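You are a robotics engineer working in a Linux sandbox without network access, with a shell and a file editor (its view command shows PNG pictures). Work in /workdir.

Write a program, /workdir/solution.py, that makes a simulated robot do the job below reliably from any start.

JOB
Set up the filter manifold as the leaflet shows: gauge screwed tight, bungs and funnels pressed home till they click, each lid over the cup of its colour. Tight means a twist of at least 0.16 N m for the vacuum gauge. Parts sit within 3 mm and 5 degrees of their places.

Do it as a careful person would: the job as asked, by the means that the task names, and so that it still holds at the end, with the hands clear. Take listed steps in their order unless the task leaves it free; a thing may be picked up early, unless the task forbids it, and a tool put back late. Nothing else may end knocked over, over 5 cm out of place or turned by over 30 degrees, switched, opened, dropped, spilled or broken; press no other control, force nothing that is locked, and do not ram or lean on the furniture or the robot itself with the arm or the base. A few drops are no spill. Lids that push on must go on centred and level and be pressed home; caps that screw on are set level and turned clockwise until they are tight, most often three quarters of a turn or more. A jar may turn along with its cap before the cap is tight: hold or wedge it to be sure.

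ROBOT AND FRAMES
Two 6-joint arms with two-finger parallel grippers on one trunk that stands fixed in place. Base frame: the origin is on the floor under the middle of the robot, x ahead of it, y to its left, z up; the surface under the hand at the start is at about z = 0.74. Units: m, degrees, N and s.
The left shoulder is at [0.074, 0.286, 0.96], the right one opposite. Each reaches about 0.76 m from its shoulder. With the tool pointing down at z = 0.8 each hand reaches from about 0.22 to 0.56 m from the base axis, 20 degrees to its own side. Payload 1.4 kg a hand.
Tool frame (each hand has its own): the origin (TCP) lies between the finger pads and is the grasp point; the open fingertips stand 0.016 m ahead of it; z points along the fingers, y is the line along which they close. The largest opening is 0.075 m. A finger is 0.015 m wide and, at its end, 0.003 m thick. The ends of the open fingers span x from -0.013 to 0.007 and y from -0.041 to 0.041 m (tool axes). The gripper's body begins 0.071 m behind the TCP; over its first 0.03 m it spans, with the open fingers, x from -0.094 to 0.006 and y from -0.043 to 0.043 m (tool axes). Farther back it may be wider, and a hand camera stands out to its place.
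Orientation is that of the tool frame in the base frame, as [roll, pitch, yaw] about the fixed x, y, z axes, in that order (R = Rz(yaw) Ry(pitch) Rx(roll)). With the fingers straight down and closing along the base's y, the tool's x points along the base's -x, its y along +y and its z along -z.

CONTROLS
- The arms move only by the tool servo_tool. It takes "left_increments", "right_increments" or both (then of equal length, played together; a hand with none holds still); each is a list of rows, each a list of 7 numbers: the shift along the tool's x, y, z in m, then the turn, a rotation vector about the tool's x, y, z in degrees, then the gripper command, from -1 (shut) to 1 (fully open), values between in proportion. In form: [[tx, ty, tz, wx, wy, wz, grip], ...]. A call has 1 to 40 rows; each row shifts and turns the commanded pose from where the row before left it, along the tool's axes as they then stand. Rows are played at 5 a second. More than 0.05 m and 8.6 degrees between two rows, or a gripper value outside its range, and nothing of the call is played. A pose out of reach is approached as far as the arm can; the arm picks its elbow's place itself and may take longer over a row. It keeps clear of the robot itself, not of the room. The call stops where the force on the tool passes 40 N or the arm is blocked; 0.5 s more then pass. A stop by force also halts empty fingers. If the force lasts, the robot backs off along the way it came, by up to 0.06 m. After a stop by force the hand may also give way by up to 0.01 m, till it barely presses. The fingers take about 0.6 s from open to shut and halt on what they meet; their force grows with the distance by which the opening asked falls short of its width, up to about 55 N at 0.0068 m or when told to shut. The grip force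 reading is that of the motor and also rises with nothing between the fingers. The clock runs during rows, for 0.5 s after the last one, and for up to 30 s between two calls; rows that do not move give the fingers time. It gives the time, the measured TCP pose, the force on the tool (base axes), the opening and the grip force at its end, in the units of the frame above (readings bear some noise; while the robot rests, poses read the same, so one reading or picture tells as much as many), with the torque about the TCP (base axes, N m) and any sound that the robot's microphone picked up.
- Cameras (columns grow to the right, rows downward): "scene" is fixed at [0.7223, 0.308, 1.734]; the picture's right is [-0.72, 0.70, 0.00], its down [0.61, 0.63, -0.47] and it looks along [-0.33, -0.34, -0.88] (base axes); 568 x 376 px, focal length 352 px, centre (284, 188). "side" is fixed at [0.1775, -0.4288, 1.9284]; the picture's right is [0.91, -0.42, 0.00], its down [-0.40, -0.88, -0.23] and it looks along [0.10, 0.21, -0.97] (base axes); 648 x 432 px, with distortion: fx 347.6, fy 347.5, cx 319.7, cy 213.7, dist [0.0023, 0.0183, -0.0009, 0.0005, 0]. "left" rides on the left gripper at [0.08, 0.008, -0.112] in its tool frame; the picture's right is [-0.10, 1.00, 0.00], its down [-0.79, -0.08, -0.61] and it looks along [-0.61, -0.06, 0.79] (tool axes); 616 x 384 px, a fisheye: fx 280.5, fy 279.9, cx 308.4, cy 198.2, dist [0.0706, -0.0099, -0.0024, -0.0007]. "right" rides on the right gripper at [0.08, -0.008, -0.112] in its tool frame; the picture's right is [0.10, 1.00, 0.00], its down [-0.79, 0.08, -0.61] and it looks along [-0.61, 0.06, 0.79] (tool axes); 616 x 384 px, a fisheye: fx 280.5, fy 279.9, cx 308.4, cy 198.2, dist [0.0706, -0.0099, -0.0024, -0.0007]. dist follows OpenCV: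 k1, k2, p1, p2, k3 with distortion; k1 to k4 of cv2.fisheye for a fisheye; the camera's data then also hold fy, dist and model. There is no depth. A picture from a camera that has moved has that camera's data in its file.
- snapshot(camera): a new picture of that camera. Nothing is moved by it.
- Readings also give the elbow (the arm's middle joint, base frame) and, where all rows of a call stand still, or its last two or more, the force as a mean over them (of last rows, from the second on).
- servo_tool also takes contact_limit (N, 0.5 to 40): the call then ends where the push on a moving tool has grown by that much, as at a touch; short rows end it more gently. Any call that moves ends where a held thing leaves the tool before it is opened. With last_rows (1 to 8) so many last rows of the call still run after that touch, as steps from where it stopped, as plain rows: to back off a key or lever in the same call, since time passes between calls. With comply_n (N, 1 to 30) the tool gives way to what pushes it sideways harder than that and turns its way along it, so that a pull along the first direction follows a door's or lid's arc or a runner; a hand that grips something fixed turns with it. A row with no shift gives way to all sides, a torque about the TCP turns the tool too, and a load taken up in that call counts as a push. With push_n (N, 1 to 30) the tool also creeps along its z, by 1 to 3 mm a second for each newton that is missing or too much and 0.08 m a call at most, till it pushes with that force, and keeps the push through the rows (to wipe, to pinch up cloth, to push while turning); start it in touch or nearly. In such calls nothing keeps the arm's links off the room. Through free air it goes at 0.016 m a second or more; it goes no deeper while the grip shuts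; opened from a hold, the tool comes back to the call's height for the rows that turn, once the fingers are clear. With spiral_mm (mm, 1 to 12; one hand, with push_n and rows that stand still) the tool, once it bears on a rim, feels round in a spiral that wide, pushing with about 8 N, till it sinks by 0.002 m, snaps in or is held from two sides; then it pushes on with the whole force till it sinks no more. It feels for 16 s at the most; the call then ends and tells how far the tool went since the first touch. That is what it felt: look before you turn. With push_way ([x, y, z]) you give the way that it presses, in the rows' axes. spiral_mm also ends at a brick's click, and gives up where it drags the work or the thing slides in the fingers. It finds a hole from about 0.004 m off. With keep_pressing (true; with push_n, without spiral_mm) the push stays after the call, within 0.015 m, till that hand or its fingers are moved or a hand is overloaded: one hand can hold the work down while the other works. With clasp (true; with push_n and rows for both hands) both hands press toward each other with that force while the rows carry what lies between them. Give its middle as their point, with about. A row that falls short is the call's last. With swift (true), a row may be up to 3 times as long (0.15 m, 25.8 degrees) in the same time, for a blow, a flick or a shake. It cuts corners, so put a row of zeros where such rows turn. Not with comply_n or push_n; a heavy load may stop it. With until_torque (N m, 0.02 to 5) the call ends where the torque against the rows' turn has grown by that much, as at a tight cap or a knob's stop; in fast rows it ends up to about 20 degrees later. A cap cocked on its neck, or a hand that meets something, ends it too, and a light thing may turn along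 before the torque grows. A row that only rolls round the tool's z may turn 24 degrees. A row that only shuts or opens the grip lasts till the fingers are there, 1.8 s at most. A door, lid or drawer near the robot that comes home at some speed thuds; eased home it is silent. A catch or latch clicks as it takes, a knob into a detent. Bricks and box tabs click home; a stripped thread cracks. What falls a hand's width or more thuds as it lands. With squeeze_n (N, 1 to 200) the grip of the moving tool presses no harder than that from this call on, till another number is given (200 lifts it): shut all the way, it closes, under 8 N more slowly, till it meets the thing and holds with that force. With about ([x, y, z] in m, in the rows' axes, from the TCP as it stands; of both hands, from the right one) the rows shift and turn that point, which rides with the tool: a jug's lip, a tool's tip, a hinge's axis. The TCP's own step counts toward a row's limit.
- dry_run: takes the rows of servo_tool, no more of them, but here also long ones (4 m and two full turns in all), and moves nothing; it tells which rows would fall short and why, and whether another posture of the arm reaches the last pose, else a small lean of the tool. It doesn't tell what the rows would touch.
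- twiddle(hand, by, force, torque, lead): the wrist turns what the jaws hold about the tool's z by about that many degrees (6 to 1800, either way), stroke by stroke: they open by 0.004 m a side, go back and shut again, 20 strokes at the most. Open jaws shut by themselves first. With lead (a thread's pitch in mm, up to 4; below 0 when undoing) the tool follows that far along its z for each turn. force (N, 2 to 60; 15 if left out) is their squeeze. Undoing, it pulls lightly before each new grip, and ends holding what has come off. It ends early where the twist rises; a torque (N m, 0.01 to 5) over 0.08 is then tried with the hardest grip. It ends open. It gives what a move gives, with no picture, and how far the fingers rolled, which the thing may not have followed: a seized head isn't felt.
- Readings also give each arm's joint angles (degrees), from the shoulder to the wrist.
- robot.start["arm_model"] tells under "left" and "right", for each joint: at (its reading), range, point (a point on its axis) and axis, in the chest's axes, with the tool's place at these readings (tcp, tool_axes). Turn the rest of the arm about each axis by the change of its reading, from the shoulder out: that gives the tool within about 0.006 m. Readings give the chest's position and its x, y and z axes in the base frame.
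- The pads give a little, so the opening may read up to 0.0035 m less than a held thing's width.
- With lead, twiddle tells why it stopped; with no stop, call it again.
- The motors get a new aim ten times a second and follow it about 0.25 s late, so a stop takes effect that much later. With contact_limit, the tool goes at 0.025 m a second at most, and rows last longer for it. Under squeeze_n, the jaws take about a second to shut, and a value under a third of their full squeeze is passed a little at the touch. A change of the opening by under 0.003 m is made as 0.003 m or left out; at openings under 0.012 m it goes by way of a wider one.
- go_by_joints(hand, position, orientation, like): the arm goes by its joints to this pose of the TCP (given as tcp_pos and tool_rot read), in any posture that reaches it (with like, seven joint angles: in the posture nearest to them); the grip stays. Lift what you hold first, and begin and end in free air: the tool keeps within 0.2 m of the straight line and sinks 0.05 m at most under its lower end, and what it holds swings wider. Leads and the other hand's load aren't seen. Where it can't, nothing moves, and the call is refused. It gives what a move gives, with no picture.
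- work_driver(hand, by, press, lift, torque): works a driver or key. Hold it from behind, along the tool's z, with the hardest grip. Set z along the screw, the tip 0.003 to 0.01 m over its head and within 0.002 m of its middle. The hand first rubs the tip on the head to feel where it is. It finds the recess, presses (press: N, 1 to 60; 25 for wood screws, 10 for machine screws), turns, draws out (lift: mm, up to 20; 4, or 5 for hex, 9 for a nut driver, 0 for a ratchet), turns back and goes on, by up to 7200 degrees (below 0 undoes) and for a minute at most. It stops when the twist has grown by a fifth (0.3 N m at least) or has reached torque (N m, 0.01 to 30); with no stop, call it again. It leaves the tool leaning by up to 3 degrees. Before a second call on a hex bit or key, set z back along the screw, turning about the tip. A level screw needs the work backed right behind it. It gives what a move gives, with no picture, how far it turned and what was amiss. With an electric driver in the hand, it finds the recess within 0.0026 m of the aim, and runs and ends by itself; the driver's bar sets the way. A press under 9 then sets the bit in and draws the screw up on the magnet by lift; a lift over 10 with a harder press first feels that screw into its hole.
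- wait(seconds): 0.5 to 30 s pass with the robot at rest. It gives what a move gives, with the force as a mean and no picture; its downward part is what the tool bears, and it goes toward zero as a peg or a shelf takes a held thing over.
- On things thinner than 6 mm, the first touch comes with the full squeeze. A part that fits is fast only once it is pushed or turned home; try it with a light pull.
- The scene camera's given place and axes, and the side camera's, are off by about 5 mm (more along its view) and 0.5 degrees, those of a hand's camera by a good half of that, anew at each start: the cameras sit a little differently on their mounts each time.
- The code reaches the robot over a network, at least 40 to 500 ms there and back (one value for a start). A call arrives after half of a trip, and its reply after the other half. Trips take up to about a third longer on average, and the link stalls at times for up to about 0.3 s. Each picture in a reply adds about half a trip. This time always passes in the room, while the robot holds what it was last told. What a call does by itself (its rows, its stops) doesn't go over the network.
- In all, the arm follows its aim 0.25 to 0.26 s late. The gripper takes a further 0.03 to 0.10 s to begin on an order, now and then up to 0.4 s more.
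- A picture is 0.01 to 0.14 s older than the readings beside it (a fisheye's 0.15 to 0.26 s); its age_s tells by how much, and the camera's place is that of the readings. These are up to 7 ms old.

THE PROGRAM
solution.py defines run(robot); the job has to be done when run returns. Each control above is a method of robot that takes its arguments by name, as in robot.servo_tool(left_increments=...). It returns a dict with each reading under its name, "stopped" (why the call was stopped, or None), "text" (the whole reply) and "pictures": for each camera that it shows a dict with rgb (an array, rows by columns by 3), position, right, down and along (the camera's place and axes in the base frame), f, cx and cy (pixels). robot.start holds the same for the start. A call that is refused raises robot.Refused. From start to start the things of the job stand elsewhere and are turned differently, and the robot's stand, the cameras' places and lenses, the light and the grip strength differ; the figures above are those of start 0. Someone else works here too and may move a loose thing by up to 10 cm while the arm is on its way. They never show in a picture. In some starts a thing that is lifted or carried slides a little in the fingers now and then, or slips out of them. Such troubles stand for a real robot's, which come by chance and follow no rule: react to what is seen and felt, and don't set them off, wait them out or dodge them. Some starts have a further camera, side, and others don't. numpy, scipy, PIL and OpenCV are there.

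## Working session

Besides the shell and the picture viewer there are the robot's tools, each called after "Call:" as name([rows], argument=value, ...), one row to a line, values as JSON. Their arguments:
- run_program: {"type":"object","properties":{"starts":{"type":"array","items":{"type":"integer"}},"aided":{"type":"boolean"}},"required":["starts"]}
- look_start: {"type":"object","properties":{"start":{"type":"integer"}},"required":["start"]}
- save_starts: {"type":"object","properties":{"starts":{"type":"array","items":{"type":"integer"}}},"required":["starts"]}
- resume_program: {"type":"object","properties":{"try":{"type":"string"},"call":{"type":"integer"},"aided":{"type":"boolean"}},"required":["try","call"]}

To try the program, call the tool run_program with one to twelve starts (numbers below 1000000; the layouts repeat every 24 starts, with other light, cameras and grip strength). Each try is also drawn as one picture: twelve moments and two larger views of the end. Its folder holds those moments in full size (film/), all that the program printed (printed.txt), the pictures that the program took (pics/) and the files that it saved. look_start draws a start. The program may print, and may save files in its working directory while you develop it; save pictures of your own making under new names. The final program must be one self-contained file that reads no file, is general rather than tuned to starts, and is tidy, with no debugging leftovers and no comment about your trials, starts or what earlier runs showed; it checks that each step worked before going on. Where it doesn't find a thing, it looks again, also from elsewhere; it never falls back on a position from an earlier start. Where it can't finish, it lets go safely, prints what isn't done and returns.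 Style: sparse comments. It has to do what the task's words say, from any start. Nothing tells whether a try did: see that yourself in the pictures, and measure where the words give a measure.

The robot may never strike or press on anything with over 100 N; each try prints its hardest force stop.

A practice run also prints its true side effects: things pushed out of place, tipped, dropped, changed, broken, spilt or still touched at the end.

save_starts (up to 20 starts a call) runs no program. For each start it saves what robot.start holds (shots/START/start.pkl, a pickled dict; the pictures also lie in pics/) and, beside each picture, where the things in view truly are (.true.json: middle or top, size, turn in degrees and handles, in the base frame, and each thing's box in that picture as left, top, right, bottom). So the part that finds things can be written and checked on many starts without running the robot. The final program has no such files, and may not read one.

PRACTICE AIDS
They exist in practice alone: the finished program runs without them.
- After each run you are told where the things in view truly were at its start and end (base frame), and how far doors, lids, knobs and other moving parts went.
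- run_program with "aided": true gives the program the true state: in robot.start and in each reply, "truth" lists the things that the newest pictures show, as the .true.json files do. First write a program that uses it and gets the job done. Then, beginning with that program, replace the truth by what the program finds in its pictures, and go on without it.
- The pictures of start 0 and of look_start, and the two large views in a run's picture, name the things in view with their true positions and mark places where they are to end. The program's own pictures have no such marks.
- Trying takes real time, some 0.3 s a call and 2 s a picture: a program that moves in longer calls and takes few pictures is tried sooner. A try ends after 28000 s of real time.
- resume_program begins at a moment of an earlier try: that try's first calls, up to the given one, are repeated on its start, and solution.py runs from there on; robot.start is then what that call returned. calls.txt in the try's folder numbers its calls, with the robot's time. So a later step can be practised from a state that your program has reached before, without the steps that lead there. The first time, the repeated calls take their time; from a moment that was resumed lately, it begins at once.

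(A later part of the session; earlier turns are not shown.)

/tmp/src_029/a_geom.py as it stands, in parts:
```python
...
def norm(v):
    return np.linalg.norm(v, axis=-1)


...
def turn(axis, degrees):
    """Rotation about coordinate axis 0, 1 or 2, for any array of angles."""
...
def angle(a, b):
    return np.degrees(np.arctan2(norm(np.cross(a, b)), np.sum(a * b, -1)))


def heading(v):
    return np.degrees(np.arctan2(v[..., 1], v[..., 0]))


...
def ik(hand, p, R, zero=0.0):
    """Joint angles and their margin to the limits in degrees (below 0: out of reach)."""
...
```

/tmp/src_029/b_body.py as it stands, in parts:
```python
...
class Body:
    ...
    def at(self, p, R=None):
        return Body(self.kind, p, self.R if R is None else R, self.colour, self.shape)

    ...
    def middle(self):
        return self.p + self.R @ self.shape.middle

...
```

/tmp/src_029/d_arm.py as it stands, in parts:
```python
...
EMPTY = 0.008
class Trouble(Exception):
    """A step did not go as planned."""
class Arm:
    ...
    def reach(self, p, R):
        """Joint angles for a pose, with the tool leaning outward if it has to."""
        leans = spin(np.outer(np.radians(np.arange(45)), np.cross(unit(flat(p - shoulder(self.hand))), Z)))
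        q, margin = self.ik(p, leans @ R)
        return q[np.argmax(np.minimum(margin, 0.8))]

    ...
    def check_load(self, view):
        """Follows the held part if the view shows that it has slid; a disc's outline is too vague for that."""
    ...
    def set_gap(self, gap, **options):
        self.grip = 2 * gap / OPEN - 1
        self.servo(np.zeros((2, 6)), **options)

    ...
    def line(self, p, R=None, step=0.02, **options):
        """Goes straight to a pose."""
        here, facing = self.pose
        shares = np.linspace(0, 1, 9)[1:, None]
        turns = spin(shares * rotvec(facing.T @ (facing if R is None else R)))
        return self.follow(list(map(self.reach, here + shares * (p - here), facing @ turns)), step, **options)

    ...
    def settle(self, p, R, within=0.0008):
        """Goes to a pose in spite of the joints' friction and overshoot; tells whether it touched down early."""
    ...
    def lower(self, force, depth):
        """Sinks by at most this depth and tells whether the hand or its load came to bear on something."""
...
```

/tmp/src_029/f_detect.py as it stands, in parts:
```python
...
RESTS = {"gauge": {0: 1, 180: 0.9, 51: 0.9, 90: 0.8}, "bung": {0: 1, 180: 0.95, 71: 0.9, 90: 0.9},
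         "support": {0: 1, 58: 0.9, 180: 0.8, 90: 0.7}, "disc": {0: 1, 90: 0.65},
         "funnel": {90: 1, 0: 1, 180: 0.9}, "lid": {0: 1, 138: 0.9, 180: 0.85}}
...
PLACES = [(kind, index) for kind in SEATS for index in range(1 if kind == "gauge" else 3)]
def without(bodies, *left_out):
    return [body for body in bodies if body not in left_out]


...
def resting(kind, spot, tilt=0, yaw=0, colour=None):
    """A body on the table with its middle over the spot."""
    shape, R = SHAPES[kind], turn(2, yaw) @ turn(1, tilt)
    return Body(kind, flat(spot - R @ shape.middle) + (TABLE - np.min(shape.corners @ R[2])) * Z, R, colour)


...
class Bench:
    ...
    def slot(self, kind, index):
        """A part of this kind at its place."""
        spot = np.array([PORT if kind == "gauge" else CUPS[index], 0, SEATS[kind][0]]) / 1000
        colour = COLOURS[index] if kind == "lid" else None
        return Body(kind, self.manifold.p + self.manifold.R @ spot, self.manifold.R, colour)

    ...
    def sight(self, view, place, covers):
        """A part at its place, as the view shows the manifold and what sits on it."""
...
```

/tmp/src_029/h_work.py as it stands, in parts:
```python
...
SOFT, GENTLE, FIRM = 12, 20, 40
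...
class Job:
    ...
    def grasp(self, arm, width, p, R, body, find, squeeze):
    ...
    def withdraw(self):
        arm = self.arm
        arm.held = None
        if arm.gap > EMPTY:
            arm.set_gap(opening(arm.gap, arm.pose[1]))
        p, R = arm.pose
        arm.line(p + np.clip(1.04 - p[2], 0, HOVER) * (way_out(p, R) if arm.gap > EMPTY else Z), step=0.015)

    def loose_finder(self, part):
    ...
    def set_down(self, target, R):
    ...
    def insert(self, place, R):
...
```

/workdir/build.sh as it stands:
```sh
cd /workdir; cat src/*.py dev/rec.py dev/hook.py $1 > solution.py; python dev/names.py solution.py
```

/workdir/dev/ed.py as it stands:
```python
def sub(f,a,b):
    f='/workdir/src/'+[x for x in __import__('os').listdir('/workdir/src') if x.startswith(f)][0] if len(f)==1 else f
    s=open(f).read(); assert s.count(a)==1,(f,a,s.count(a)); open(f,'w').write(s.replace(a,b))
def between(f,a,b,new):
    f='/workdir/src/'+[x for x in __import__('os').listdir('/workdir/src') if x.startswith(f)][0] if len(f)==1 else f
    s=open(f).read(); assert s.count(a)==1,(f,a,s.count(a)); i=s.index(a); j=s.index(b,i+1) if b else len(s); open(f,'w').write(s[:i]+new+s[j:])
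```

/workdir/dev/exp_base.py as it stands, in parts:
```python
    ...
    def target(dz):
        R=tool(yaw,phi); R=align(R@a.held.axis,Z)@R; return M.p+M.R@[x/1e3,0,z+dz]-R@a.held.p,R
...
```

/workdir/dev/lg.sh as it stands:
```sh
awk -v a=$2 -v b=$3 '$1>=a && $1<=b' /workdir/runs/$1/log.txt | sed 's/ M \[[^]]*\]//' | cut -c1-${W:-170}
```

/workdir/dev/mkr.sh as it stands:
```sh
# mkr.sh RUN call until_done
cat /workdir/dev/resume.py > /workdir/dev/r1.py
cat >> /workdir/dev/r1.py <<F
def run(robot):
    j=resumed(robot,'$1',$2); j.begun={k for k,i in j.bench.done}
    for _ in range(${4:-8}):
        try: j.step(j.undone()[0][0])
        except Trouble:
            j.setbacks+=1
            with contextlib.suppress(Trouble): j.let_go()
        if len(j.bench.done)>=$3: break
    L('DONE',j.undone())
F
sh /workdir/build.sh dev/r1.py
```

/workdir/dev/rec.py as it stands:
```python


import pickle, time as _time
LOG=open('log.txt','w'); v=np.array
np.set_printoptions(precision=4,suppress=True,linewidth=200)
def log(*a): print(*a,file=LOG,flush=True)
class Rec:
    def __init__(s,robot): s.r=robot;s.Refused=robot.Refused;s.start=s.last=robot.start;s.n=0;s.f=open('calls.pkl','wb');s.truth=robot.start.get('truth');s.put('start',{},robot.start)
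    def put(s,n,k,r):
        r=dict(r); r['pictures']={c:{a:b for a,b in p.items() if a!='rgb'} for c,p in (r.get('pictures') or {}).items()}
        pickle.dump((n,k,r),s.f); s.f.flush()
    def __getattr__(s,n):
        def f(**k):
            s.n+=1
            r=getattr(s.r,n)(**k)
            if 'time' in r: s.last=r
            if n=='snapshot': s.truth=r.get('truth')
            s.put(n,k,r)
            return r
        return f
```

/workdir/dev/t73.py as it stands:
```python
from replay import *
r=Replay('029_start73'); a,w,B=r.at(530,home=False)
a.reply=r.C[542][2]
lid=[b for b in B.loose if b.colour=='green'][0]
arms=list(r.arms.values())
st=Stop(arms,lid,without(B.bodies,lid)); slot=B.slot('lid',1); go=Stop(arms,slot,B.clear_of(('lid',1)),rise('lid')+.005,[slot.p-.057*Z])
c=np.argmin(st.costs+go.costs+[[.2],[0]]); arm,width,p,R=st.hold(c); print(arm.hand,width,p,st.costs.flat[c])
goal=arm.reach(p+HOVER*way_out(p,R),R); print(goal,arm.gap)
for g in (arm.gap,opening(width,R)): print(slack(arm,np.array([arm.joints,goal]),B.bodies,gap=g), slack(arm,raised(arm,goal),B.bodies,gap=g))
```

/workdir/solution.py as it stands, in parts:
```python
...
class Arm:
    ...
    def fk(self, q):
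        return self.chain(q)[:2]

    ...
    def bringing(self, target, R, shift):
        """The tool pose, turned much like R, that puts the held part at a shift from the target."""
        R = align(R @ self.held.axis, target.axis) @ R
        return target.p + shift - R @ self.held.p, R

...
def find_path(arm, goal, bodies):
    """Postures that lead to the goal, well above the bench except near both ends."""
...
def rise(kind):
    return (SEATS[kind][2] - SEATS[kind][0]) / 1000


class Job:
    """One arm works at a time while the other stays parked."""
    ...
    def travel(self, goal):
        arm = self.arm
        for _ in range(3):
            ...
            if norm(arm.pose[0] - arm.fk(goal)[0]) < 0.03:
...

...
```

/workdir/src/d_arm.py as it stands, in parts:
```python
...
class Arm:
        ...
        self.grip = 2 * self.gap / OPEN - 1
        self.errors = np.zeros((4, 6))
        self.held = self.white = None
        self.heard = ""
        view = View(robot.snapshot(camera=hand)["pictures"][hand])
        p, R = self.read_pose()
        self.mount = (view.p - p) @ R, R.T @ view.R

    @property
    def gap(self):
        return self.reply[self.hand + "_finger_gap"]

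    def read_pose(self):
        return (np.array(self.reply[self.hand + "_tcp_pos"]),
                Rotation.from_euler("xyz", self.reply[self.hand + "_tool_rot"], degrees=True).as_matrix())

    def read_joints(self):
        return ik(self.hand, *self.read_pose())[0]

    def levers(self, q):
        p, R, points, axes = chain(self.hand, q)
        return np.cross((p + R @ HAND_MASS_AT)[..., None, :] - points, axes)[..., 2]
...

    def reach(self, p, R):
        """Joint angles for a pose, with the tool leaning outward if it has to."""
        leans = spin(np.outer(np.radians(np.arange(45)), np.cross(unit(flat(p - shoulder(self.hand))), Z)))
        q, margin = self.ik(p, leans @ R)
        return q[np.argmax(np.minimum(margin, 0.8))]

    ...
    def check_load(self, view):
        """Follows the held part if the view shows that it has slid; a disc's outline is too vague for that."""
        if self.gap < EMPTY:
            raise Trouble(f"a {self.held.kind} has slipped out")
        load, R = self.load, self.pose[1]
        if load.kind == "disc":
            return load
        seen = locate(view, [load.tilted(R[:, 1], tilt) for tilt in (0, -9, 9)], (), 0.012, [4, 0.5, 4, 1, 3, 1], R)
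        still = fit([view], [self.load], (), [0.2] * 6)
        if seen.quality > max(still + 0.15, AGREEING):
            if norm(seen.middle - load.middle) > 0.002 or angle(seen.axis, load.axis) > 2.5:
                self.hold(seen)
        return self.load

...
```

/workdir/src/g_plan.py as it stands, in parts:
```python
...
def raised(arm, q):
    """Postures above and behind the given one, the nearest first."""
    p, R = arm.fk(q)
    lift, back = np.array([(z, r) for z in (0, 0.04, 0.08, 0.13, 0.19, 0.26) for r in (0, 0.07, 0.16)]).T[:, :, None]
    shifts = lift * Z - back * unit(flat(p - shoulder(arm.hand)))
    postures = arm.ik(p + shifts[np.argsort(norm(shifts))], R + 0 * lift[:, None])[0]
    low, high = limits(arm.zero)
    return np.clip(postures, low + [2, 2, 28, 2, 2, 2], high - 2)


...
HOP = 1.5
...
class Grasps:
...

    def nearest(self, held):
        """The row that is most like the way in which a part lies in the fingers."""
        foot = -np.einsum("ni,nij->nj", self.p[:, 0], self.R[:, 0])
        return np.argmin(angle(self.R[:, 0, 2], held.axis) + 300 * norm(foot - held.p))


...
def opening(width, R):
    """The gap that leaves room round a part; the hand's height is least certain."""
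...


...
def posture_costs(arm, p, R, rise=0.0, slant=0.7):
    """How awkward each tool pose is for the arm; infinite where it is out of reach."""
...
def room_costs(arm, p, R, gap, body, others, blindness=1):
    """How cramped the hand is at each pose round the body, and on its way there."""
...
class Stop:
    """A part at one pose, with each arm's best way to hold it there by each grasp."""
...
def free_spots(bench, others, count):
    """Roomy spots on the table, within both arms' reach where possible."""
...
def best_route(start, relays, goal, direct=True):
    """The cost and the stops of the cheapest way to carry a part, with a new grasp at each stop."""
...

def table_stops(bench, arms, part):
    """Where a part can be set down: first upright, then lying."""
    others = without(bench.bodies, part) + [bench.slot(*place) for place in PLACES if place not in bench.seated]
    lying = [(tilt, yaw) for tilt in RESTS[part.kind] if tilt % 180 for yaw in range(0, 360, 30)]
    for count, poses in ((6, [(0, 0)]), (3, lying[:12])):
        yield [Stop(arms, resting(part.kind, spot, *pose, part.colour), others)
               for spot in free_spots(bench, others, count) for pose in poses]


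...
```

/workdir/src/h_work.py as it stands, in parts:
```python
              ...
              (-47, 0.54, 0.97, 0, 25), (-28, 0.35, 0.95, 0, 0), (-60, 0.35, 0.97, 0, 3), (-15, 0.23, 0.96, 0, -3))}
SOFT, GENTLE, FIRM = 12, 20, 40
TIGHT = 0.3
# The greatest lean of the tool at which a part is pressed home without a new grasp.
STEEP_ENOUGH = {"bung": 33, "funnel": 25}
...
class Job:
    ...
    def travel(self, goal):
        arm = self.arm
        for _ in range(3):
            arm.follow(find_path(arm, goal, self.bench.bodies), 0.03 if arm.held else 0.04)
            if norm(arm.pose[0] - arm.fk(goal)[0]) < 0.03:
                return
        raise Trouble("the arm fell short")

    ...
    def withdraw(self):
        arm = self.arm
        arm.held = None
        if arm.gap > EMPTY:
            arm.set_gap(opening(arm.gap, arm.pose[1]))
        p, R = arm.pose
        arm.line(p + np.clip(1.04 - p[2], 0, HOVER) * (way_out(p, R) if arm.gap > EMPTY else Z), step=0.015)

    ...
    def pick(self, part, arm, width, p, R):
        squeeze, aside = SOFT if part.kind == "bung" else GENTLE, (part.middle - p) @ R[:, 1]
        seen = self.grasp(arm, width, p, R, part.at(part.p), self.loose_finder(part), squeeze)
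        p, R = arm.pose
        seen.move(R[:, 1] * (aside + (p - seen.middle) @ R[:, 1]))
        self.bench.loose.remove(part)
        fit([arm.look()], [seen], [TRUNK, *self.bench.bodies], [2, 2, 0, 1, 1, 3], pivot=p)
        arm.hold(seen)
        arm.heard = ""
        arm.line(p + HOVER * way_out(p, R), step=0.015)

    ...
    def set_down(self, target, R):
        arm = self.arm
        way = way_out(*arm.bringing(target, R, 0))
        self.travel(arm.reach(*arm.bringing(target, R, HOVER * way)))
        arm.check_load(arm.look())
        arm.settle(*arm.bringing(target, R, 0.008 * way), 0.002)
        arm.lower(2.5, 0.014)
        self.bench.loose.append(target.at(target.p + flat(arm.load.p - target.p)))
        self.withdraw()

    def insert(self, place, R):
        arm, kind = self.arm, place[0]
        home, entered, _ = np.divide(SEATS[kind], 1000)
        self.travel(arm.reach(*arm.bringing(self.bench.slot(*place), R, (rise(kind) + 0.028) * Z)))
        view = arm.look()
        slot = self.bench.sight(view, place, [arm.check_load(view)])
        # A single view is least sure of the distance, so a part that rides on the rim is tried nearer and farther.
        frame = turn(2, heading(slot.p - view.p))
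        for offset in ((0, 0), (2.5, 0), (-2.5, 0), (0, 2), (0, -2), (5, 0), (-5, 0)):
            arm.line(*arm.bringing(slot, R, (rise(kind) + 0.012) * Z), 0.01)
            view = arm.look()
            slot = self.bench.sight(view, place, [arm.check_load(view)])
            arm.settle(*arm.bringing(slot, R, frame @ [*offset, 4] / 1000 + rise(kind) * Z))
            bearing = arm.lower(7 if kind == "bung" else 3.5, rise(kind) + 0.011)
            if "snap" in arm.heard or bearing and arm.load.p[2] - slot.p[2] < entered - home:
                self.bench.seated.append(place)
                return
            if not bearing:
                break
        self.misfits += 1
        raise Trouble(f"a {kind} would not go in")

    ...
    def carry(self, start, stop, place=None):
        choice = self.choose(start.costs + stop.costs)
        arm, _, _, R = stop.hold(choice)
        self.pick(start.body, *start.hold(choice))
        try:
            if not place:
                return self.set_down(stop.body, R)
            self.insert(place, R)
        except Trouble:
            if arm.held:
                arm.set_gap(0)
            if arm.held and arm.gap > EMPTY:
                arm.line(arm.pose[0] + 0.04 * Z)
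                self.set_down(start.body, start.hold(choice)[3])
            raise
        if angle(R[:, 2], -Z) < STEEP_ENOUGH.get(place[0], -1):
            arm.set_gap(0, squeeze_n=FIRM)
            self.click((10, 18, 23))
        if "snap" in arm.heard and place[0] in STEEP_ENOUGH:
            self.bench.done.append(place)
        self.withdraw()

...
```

```bash
cd /workdir/dev && python - <<'E'
from ed import *
between('g','''
    def nearest(self, held):''','\n\nGRASPS','')
between('g','def table_stops(','','''def table_poses(bench, part):
    """The bodies to keep clear of, the part's upright poses on free spots, and its lying ones."""
    others = without(bench.bodies, part) + [bench.slot(*place) for place in PLACES if place not in bench.seated]
    spots = free_spots(bench, others, 6)
    lying = [(tilt, yaw) for tilt in RESTS[part.kind] if tilt % 180 for yaw in range(0, 360, 30)][:12]
    return (others, [resting(part.kind, spot, 0, 0, part.colour) for spot in spots],
            [resting(part.kind, spot, *pose, part.colour) for spot in spots[:3] for pose in lying])


def find_route(bench, start, goal, direct=True):
    """The direct way if it is easy, else one by way of the table."""
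    others, upright, lying = table_poses(bench, start.body)
    relays = []
    cost, route = best_route(start, relays, goal, direct)
    for enough, poses in ((2 * HOP + 0.3, upright), (3 * HOP + 1, lying)):
        if cost > enough:
            relays += [Stop(start.arms, pose, others) for pose in poses]
            cost, route = best_route(start, relays, goal, direct)
    return cost, route


def find_rests(bench, arm):
    """Poses on the table that the held part can be given, each with the tool's frame; the easiest first."""
    others, upright, lying = table_poses(bench, arm.held)
    rests = []
    for pose in upright + lying:
        R = pose.R @ turn(2, np.arange(0, 360, 12)) @ arm.held.R.T
        p = pose.p - R @ arm.held.p
        costs = posture_costs(arm, p, R, slant=1) + room_costs(arm, p, R, opening(arm.gap, R), pose, others)
        if np.isfinite(costs.min()):
            rests.append((costs.min() + HOP * (pose in lying), pose, R[costs.argmin()]))
    return [rest[1:] for rest in sorted(rests, key=lambda rest: rest[0])]
''')
sub('g','''    postures = arm.ik(p + shifts[np.argsort(norm(shifts))], R + 0 * lift[:, None])[0]
''','''    postures = [arm.reach(p + shift, R, 4) for shift in sorted(shifts, key=norm)]
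''')
sub('d','def reach(self, p, R):','def reach(self, p, R, spare=0.8):')
sub('d','np.minimum(margin, 0.8)','np.minimum(margin, spare)')
sub('h','''        arm = self.arm
        if arm.held and arm.gap > EMPTY:
            arm.lower(2.5, 0.3)
        self.withdraw()
''','''        """Frees the hand after a setback; a held part goes back on the table."""
        arm = self.arm
        if arm.held:
            arm.set_gap(0)
        for rest in find_rests(self.bench, arm)[:3] if arm.laden else ():
            with contextlib.suppress(Trouble):
                if arm.laden:
                    arm.line(arm.pose[0] + 0.04 * Z)
                    return self.set_down(*rest)
        if arm.laden:
            arm.lower(2.5, 0.3)
        self.withdraw()
''')
sub('d','''    @property
    def load(self):''','''    @property
    def laden(self):
        return bool(self.held) and self.gap > EMPTY

    @property
    def load(self):''')
sub('d','''        if self.gap < EMPTY:
            raise Trouble(f"a {self.held.kind} has slipped out")''','''        if not self.laden:
            raise Trouble("a part has slipped out")''')
between('h','''        try:
            if not place:''','        if angle(R[:, 2], -Z) < STEEP','''        if not place:
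            return self.set_down(stop.body, R)
        self.insert(place, R)
''')
sub('h','''        arm.lower(2.5, 0.014)
''','''        arm.lower(2.5, 0.014)
        if arm.load.middle[2] > target.middle[2] + 0.015:
            raise Trouble(f"a {target.kind} did not reach the table")
''')
sub('h','''        squeeze, aside = SOFT if part.kind == "bung" else GENTLE, (part.middle - p) @ R[:, 1]
        seen = self.grasp(arm, width, p, R, part.at(part.p), self.loose_finder(part), squeeze)''','''        aside = (part.middle - p) @ R[:, 1]
        seen = self.grasp(arm, width, p, R, part.at(part.p), self.loose_finder(part), SQUEEZE.get(part.kind, GENTLE))''')
sub('h','''SOFT, GENTLE, FIRM = 12, 20, 40
''','''SOFT, GENTLE, FIRM = 12, 20, 40
SQUEEZE = {"bung": SOFT, "support": FIRM, "funnel": FIRM}
''')
sub('h','''        frame = turn(2, heading(slot.p - view.p))
''','''        frame = turn(2, heading(slot.p - view.p) + 180 * (angle(R[:, 2], -Z) > 33))
''')
sub('h','''            slot = self.bench.sight(view, place, [arm.check_load(view)])
            arm.settle(''','''            slot = self.bench.sight(view, place, [arm.check_load(view)])
            if angle(R @ arm.held.axis, Z) > 25:
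                break
            arm.settle(''')
E
cd .. && sh build.sh && sh dev/mkr.sh 029_start93 198 5 3; sed -n '/^def raised/,/^def find_path/p' src/g_plan.py; grep -n "^19[0-9] " runs/029_start93/log.txt
```

```text
undefined: []
attrs? ['suppress']
unused: []
long: []
undefined: []
attrs? ['suppress']
unused: []
long: []
def raised(arm, q):
    """Postures above and behind the given one, the nearest first."""
    p, R = arm.fk(q)
    lift, back = np.array([(z, r) for z in (0, 0.04, 0.08, 0.13, 0.19, 0.26) for r in (0, 0.07, 0.16)]).T[:, :, None]
    shifts = lift * Z - back * unit(flat(p - shoulder(arm.hand)))
    postures = [arm.reach(p + shift, R, 4) for shift in sorted(shifts, key=norm)]
    low, high = limits(arm.zero)
    return np.clip(postures, low + [2, 2, 28, 2, 2, 2], high - 2)


def find_path(arm, goal, bodies):
63:191 334   press 7 p 484.0 -290.3 854.3 F [0.1, -0.2, 0.2] M [-0.02, 0.01, 0.02] gap 36.7  above 11.3
64:192 335   press 7 p 483.9 -289.9 843.0 F [0.3, 0.1, 2.3] M [0.0, 0.03, -0.02] gap 36.7  above 0.0
65:193 336   press 7 p 483.6 -290.3 842.0 F [-0.4, -1.0, 7.8] M [0.0, 0.0, 0.02] gap 36.7  above -1.0
66:195 339   press 10 p 483.2 -290.2 841.6 F [3.1, -0.2, 11.3] M [0.05, 0.02, 0.0] gap 36.4  above -1.4
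67:196 341   press 18 p 482.9 -290.0 840.1 F [-1.0, -0.9, 16.8] M [0.07, 0.08, 0.0] gap 36.4  above -2.9
68:197 342   press 23 p 483.1 -290.0 837.6 F [1.5, -0.4, 21.0] M [0.05, 0.13, 0.08] gap 36.2 snap above -5.4
69:199 345 CARRY right  support at 605.4 -731.7 768.0 tilt 0 pitch 48 roll 7 cost 0.9 -> ('support', 0) pitch 48 roll 1 cost 0.9 grip (54, 35, 7, 0, 0) cpu 49
```

```bash
cd /workdir/dev && export OMP_NUM_THREADS=1 OPENBLAS_NUM_THREADS=1 && cat >> t73.py <<'E'
t=time.time(); P=find_path(arm,goal,B.bodies); print(P,arm.fk(P)[0],time.time()-t)
E
python t73.py; sh mkr.sh 029_start93 201 7 8; cat >> ../solution.py <<'E'
_ins=Job.insert; CNT=[0]
def insert(j,place,R):
    CNT[0]+=1
    if CNT[0]==2:
        j.travel(j.arm.reach(*j.arm.bringing(j.bench.slot(*place),R,(rise(place[0])+.028)*Z))); raise Trouble('test')
    _ins(j,place,R)
Job.insert=insert
E
```

```text
right 0.0175 [ 0.6053 -0.0721  0.7695] 0.5622513940770447
[ 17.5179  71.6813  29.1499  55.2402  61.0062 -48.3681] 0.0748
[0.2839 0.0109] [ 0.0101  0.0087 -0.021   0.0127 -0.0113 -0.0031  0.2087  0.0193 -0.0154 -0.0064  0.0008  0.2665  0.2721  0.024   0.2735  0.3265  0.3376  0.3426]
[0.2847 0.0109] [ 0.0101  0.0087 -0.021   0.0127 -0.0113  0.0049  0.2124  0.0228 -0.0154 -0.0062 -0.0036  0.2718  0.2736  0.0205  0.2741  0.3265  0.3421  0.3437]
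[[ 16.6878  44.1824  34.2402  50.1398  58.5585 -47.1118]
 [ 17.5179  71.6813  29.1499  55.2402  61.0062 -48.3681]] [[ 0.6053 -0.0721  1.0995]
 [ 0.6053 -0.0721  0.8395]] 0.13775253295898438
undefined: []
attrs? ['suppress']
unused: []
long: []
```

Call:
resume_program(try="029_start93", call=201, aided=true)

```text
start 93: the program ran to its end; ended at 506 s after 124 calls; force stops 0; side effects: none; picture: runs/030_start93/film.png
truly, at the start (base frame, m): vacuum manifold middle [0.479, -0.242, 0.78], turned -91.0 degrees; filter support middle [0.469, -0.477, 0.768], turned -54.0 degrees; porous disc middle [0.31, -0.37, 0.745], turned -116.0 degrees; red funnel lid middle [0.328, -0.043, 0.754], turned -104.0 degrees; filter support middle [0.595, -0.479, 0.758], turned -119.0 degrees; porous disc middle [0.481, -0.6, 0.745], turned -24.0 degrees; green funnel lid middle [0.584, -0.062, 0.754], turned -179.0 degrees; filter support middle [0.599, -0.726, 0.768], turned -96.0 degrees; porous disc middle [0.306, -0.51, 0.745], turned 152.0 degrees; blue funnel lid middle [0.413, 0.078, 0.754], turned 63.0 degrees; rubber bung middle [0.362, -0.294, 0.754], turned -145.0 degrees; filter funnel middle [0.604, -0.277, 0.768], turned -50.0 degrees; rubber bung middle [0.268, 0.135, 0.754], turned 22.0 degrees; filter funnel middle [0.583, 0.111, 0.768], turned -107.0 degrees; rubber bung middle [0.417, 0.217, 0.754], turned -129.0 degrees; filter funnel middle [0.503, 0.221, 0.768], turned -3.0 degrees
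truly, at the end (base frame, m): vacuum manifold middle [0.479, -0.242, 0.78], turned -91.0 degrees; filter support middle [0.478, -0.292, 0.836], turned -30.0 degrees; porous disc middle [0.31, -0.37, 0.745], turned -116.0 degrees; red funnel lid middle [0.328, -0.043, 0.754], turned -104.0 degrees; filter support middle [0.479, -0.202, 0.836], turned -99.0 degrees; porous disc middle [0.481, -0.6, 0.745], turned -24.0 degrees; green funnel lid middle [0.584, -0.062, 0.754], turned -179.0 degrees; filter support middle [0.481, -0.112, 0.836], turned -24.0 degrees; porous disc middle [0.306, -0.51, 0.745], turned 152.0 degrees; blue funnel lid middle [0.413, 0.078, 0.754], turned 63.0 degrees; rubber bung middle [0.479, -0.202, 0.818], turned -145.0 degrees; filter funnel middle [0.604, -0.277, 0.768], turned -50.0 degrees; rubber bung middle [0.478, -0.292, 0.818], turned -41.0 degrees; filter funnel middle [0.583, 0.111, 0.768], turned -107.0 degrees; rubber bung middle [0.48, -0.112, 0.818], turned -168.0 degrees; filter funnel middle [0.503, 0.221, 0.768], turned -3.0 degrees
```

```bash
cd /workdir/dev && W=170 sh lg.sh 030_start93 0 200 | grep -v refit
```

```text
2 349 CARRY right  support at 605.4 -731.7 768.0 tilt 0 pitch 48 roll 7 cost 0.9 -> ('support', 0) pitch 48 roll 1 cost 0.9 grip (54, 35, 7, 0, 0) cpu 1
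11 359   shut p 596.5 -729.8 793.8 F [1.4, -0.5, 0.2] gap 53.3 
15 366   SLID -4.1 -0.4 -0.5 turn 0.8
15 366   sight 0.8 -0.2 2.8 q 0.90 ERR -1.8 0.0 0.4 tilt 3
17 368   sight 0.6 0.1 1.8 q 0.89 ERR -1.2 -0.1 0.4 tilt 2
21 373   press 3.5 p 479.1 -111.3 876.2 F [0.7, 0.0, 1.1] gap 53.3  above 18.3
22 375   press 3.5 p 479.5 -111.4 864.3 F [0.6, -0.2, 1.6] gap 53.3  above 6.4
23 376   press 3.5 p 480.0 -111.6 855.9 F [-6.6, -3.2, 11.1] gap 53.3  above -2.1
24 377   press 3.5 p 479.9 -111.3 857.1 F [-4.1, -1.7, 2.6] gap 53.3  above -0.8
28 382   inspect ('support', 0) True -1.2 0.5 0.6 tilt 1.4 q 0.68 true ERR -0.5 -0.3 0.5 tilt 0
28 382 CARRY right  support at 600.9 -482.8 759.5 tilt 58 pitch 20 roll -18 cost 0.1 ->  support at 280.0 -148.0 759.5 tilt 58 pitch 20 roll -22 cost 0.1 grip (54, 35, 7,
37 397   shut p 611.8 -488.3 777.2 F [6.2, -0.5, 4.3] gap 52.4 
44 408   press 2.5 p 285.9 -138.6 778.4 F [-0.1, 0.8, 2.5] gap 52.4  above -63.1
45 409   press 2.5 p 285.4 -138.3 774.5 F [-1.8, -1.2, 2.1] gap 52.4  above -67.0
46 411   press 2.5 p 285.8 -138.8 774.5 F [-1.5, -0.3, 2.8] gap 52.4  above -67.0
48 414 CARRY right  support at 281.0 -147.7 759.5 tilt 58 pitch 28 roll -14 cost 0.2 -> ('support', 1) pitch 30 roll 2 cost 0.2 grip (54, 35, 7, 0, 0) cpu 9
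55 422   shut p 289.5 -130.7 776.0 F [2.5, 2.0, 0.5] gap 52.4 
58 426 TROUBLE test p 482.2 -203.3 914.3 F [2.1, 0.3, -1.7] gap 52.4 
64 436   press 2.5 p 301.6 113.9 794.2 F [-1.1, -3.1, 1.1] gap 52.4  above -69.4
65 438   press 2.5 p 303.1 116.7 792.1 F [-0.7, -2.0, 4.5] gap 52.4  above -71.4
66 439   press 2.5 p 303.8 117.6 791.8 F [0.0, -0.5, 4.8] gap 52.4  above -71.7
68 442 CARRY right  support at 306.4 121.8 768.0 tilt 0 pitch 0 roll 23 cost 0.0 -> ('support', 1) pitch 0 roll 1 cost 0.0 grip (54, 35, 7, 0, 0) cpu 11
77 452   settle 5 left 0.5 0.5 1.7
79 453   shut p 309.2 120.6 792.1 F [-4.3, -7.2, 0.8] gap 52.9 
83 459   sight -4.7 1.3 2.2 q 0.74 ERR -0.5 -0.4 0.6 tilt 1
85 461   sight 0.7 0.7 2.7 q 0.75 ERR 0.4 -0.9 0.1 tilt 1
88 464   press 3.5 p 484.7 -199.8 884.5 F [-0.9, -0.5, -1.0] gap 52.9  above 22.8
89 466   press 3.5 p 484.3 -200.0 879.2 F [5.4, 1.6, -0.5] gap 52.9  above 17.5
90 467   press 3.5 p 484.5 -200.3 873.5 F [2.6, 0.7, 0.1] gap 52.9  above 11.9
91 468   press 3.5 p 484.4 -200.1 868.2 F [2.9, 0.2, 1.1] gap 52.9  above 6.6
92 470   press 3.5 p 484.7 -200.4 864.0 F [0.0, 0.3, 1.7] gap 52.9  above 2.4
93 471   press 3.5 p 484.7 -200.4 859.8 F [5.9, 1.5, 8.4] gap 52.9  above -1.9
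94 472   press 3.5 p 484.7 -200.3 860.1 F [1.1, -0.1, 4.6] gap 52.9  above -1.6
97 475   inspect ('support', 1) True -0.5 -0.4 -0.5 tilt 2.3 q 0.71 true ERR -0.8 -0.2 0.5 tilt 0
97 475 CARRY right  support at 472.4 -479.3 768.0 tilt 0 pitch 0 roll -0 cost 0.0 -> ('support', 2) pitch 0 roll 1 cost 0.0 grip (54, 35, 7, 0, 0) cpu 13
106 486   shut p 472.8 -478.6 791.0 F [-1.1, 0.2, 0.2] gap 52.7 
110 490   sight 0.7 -0.3 2.6 q 0.74 ERR 1.3 -0.0 0.4 tilt 0
112 492   sight 0.0 0.0 2.4 q 0.74 ERR 0.6 0.1 1.1 tilt 1
116 496   press 3.5 p 482.3 -291.0 882.9 F [2.1, 0.6, 0.1] gap 52.7  above 22.3
117 498   press 3.5 p 482.4 -291.4 878.4 F [-2.0, 0.1, 0.4] gap 52.7  above 17.8
118 499   press 3.5 p 482.7 -291.9 872.6 F [-1.1, -0.3, 1.5] gap 52.7  above 12.0
119 500   press 3.5 p 482.8 -291.8 866.7 F [0.0, 0.8, 0.8] gap 52.7  above 6.1
120 502   press 3.5 p 483.0 -291.9 860.8 F [0.1, -0.3, 0.9] gap 52.7  above 0.1
121 503   press 3.5 p 482.8 -291.7 859.2 F [1.6, 0.3, 4.4] gap 52.7  above -1.4
124 506   inspect ('support', 2) True -0.6 -0.4 0.2 tilt 1.6 q 0.63 true ERR -0.2 -0.5 0.5 tilt 0
124 506 DONE [('disc', 0), ('disc', 1), ('disc', 2), ('funnel', 0), ('funnel', 1), ('funnel', 2), ('lid', 0), ('lid', 1), ('lid', 2)]
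```

```bash
cd /workdir/dev && python - <<'E'
from ed import *
sub('h','''                self.bench.seated.append(place)
                return
''','''                arm.held = None
                return self.bench.seated.append(place)
''')
E
cd .. && sh build.sh; cat dev/ev.sh
```

```text
undefined: []
attrs? ['suppress']
unused: []
long: []
for r in "$@"; do echo "== $r reach:$(grep -c REACH /workdir/runs/$r/log.txt) slid:$(grep -c SLID /workdir/runs/$r/log.txt)"; grep -h "TROUBLE\|DRAG\|found\|HEARD\|DONE\|FAILED\|Error" /workdir/runs/$r/log.txt | sed 's/ p [-0-9. ]* F \[.*//; s/stopped in row//; s/; the commanded.*//' | cut -c1-110 | head -${N:-12}; done
```

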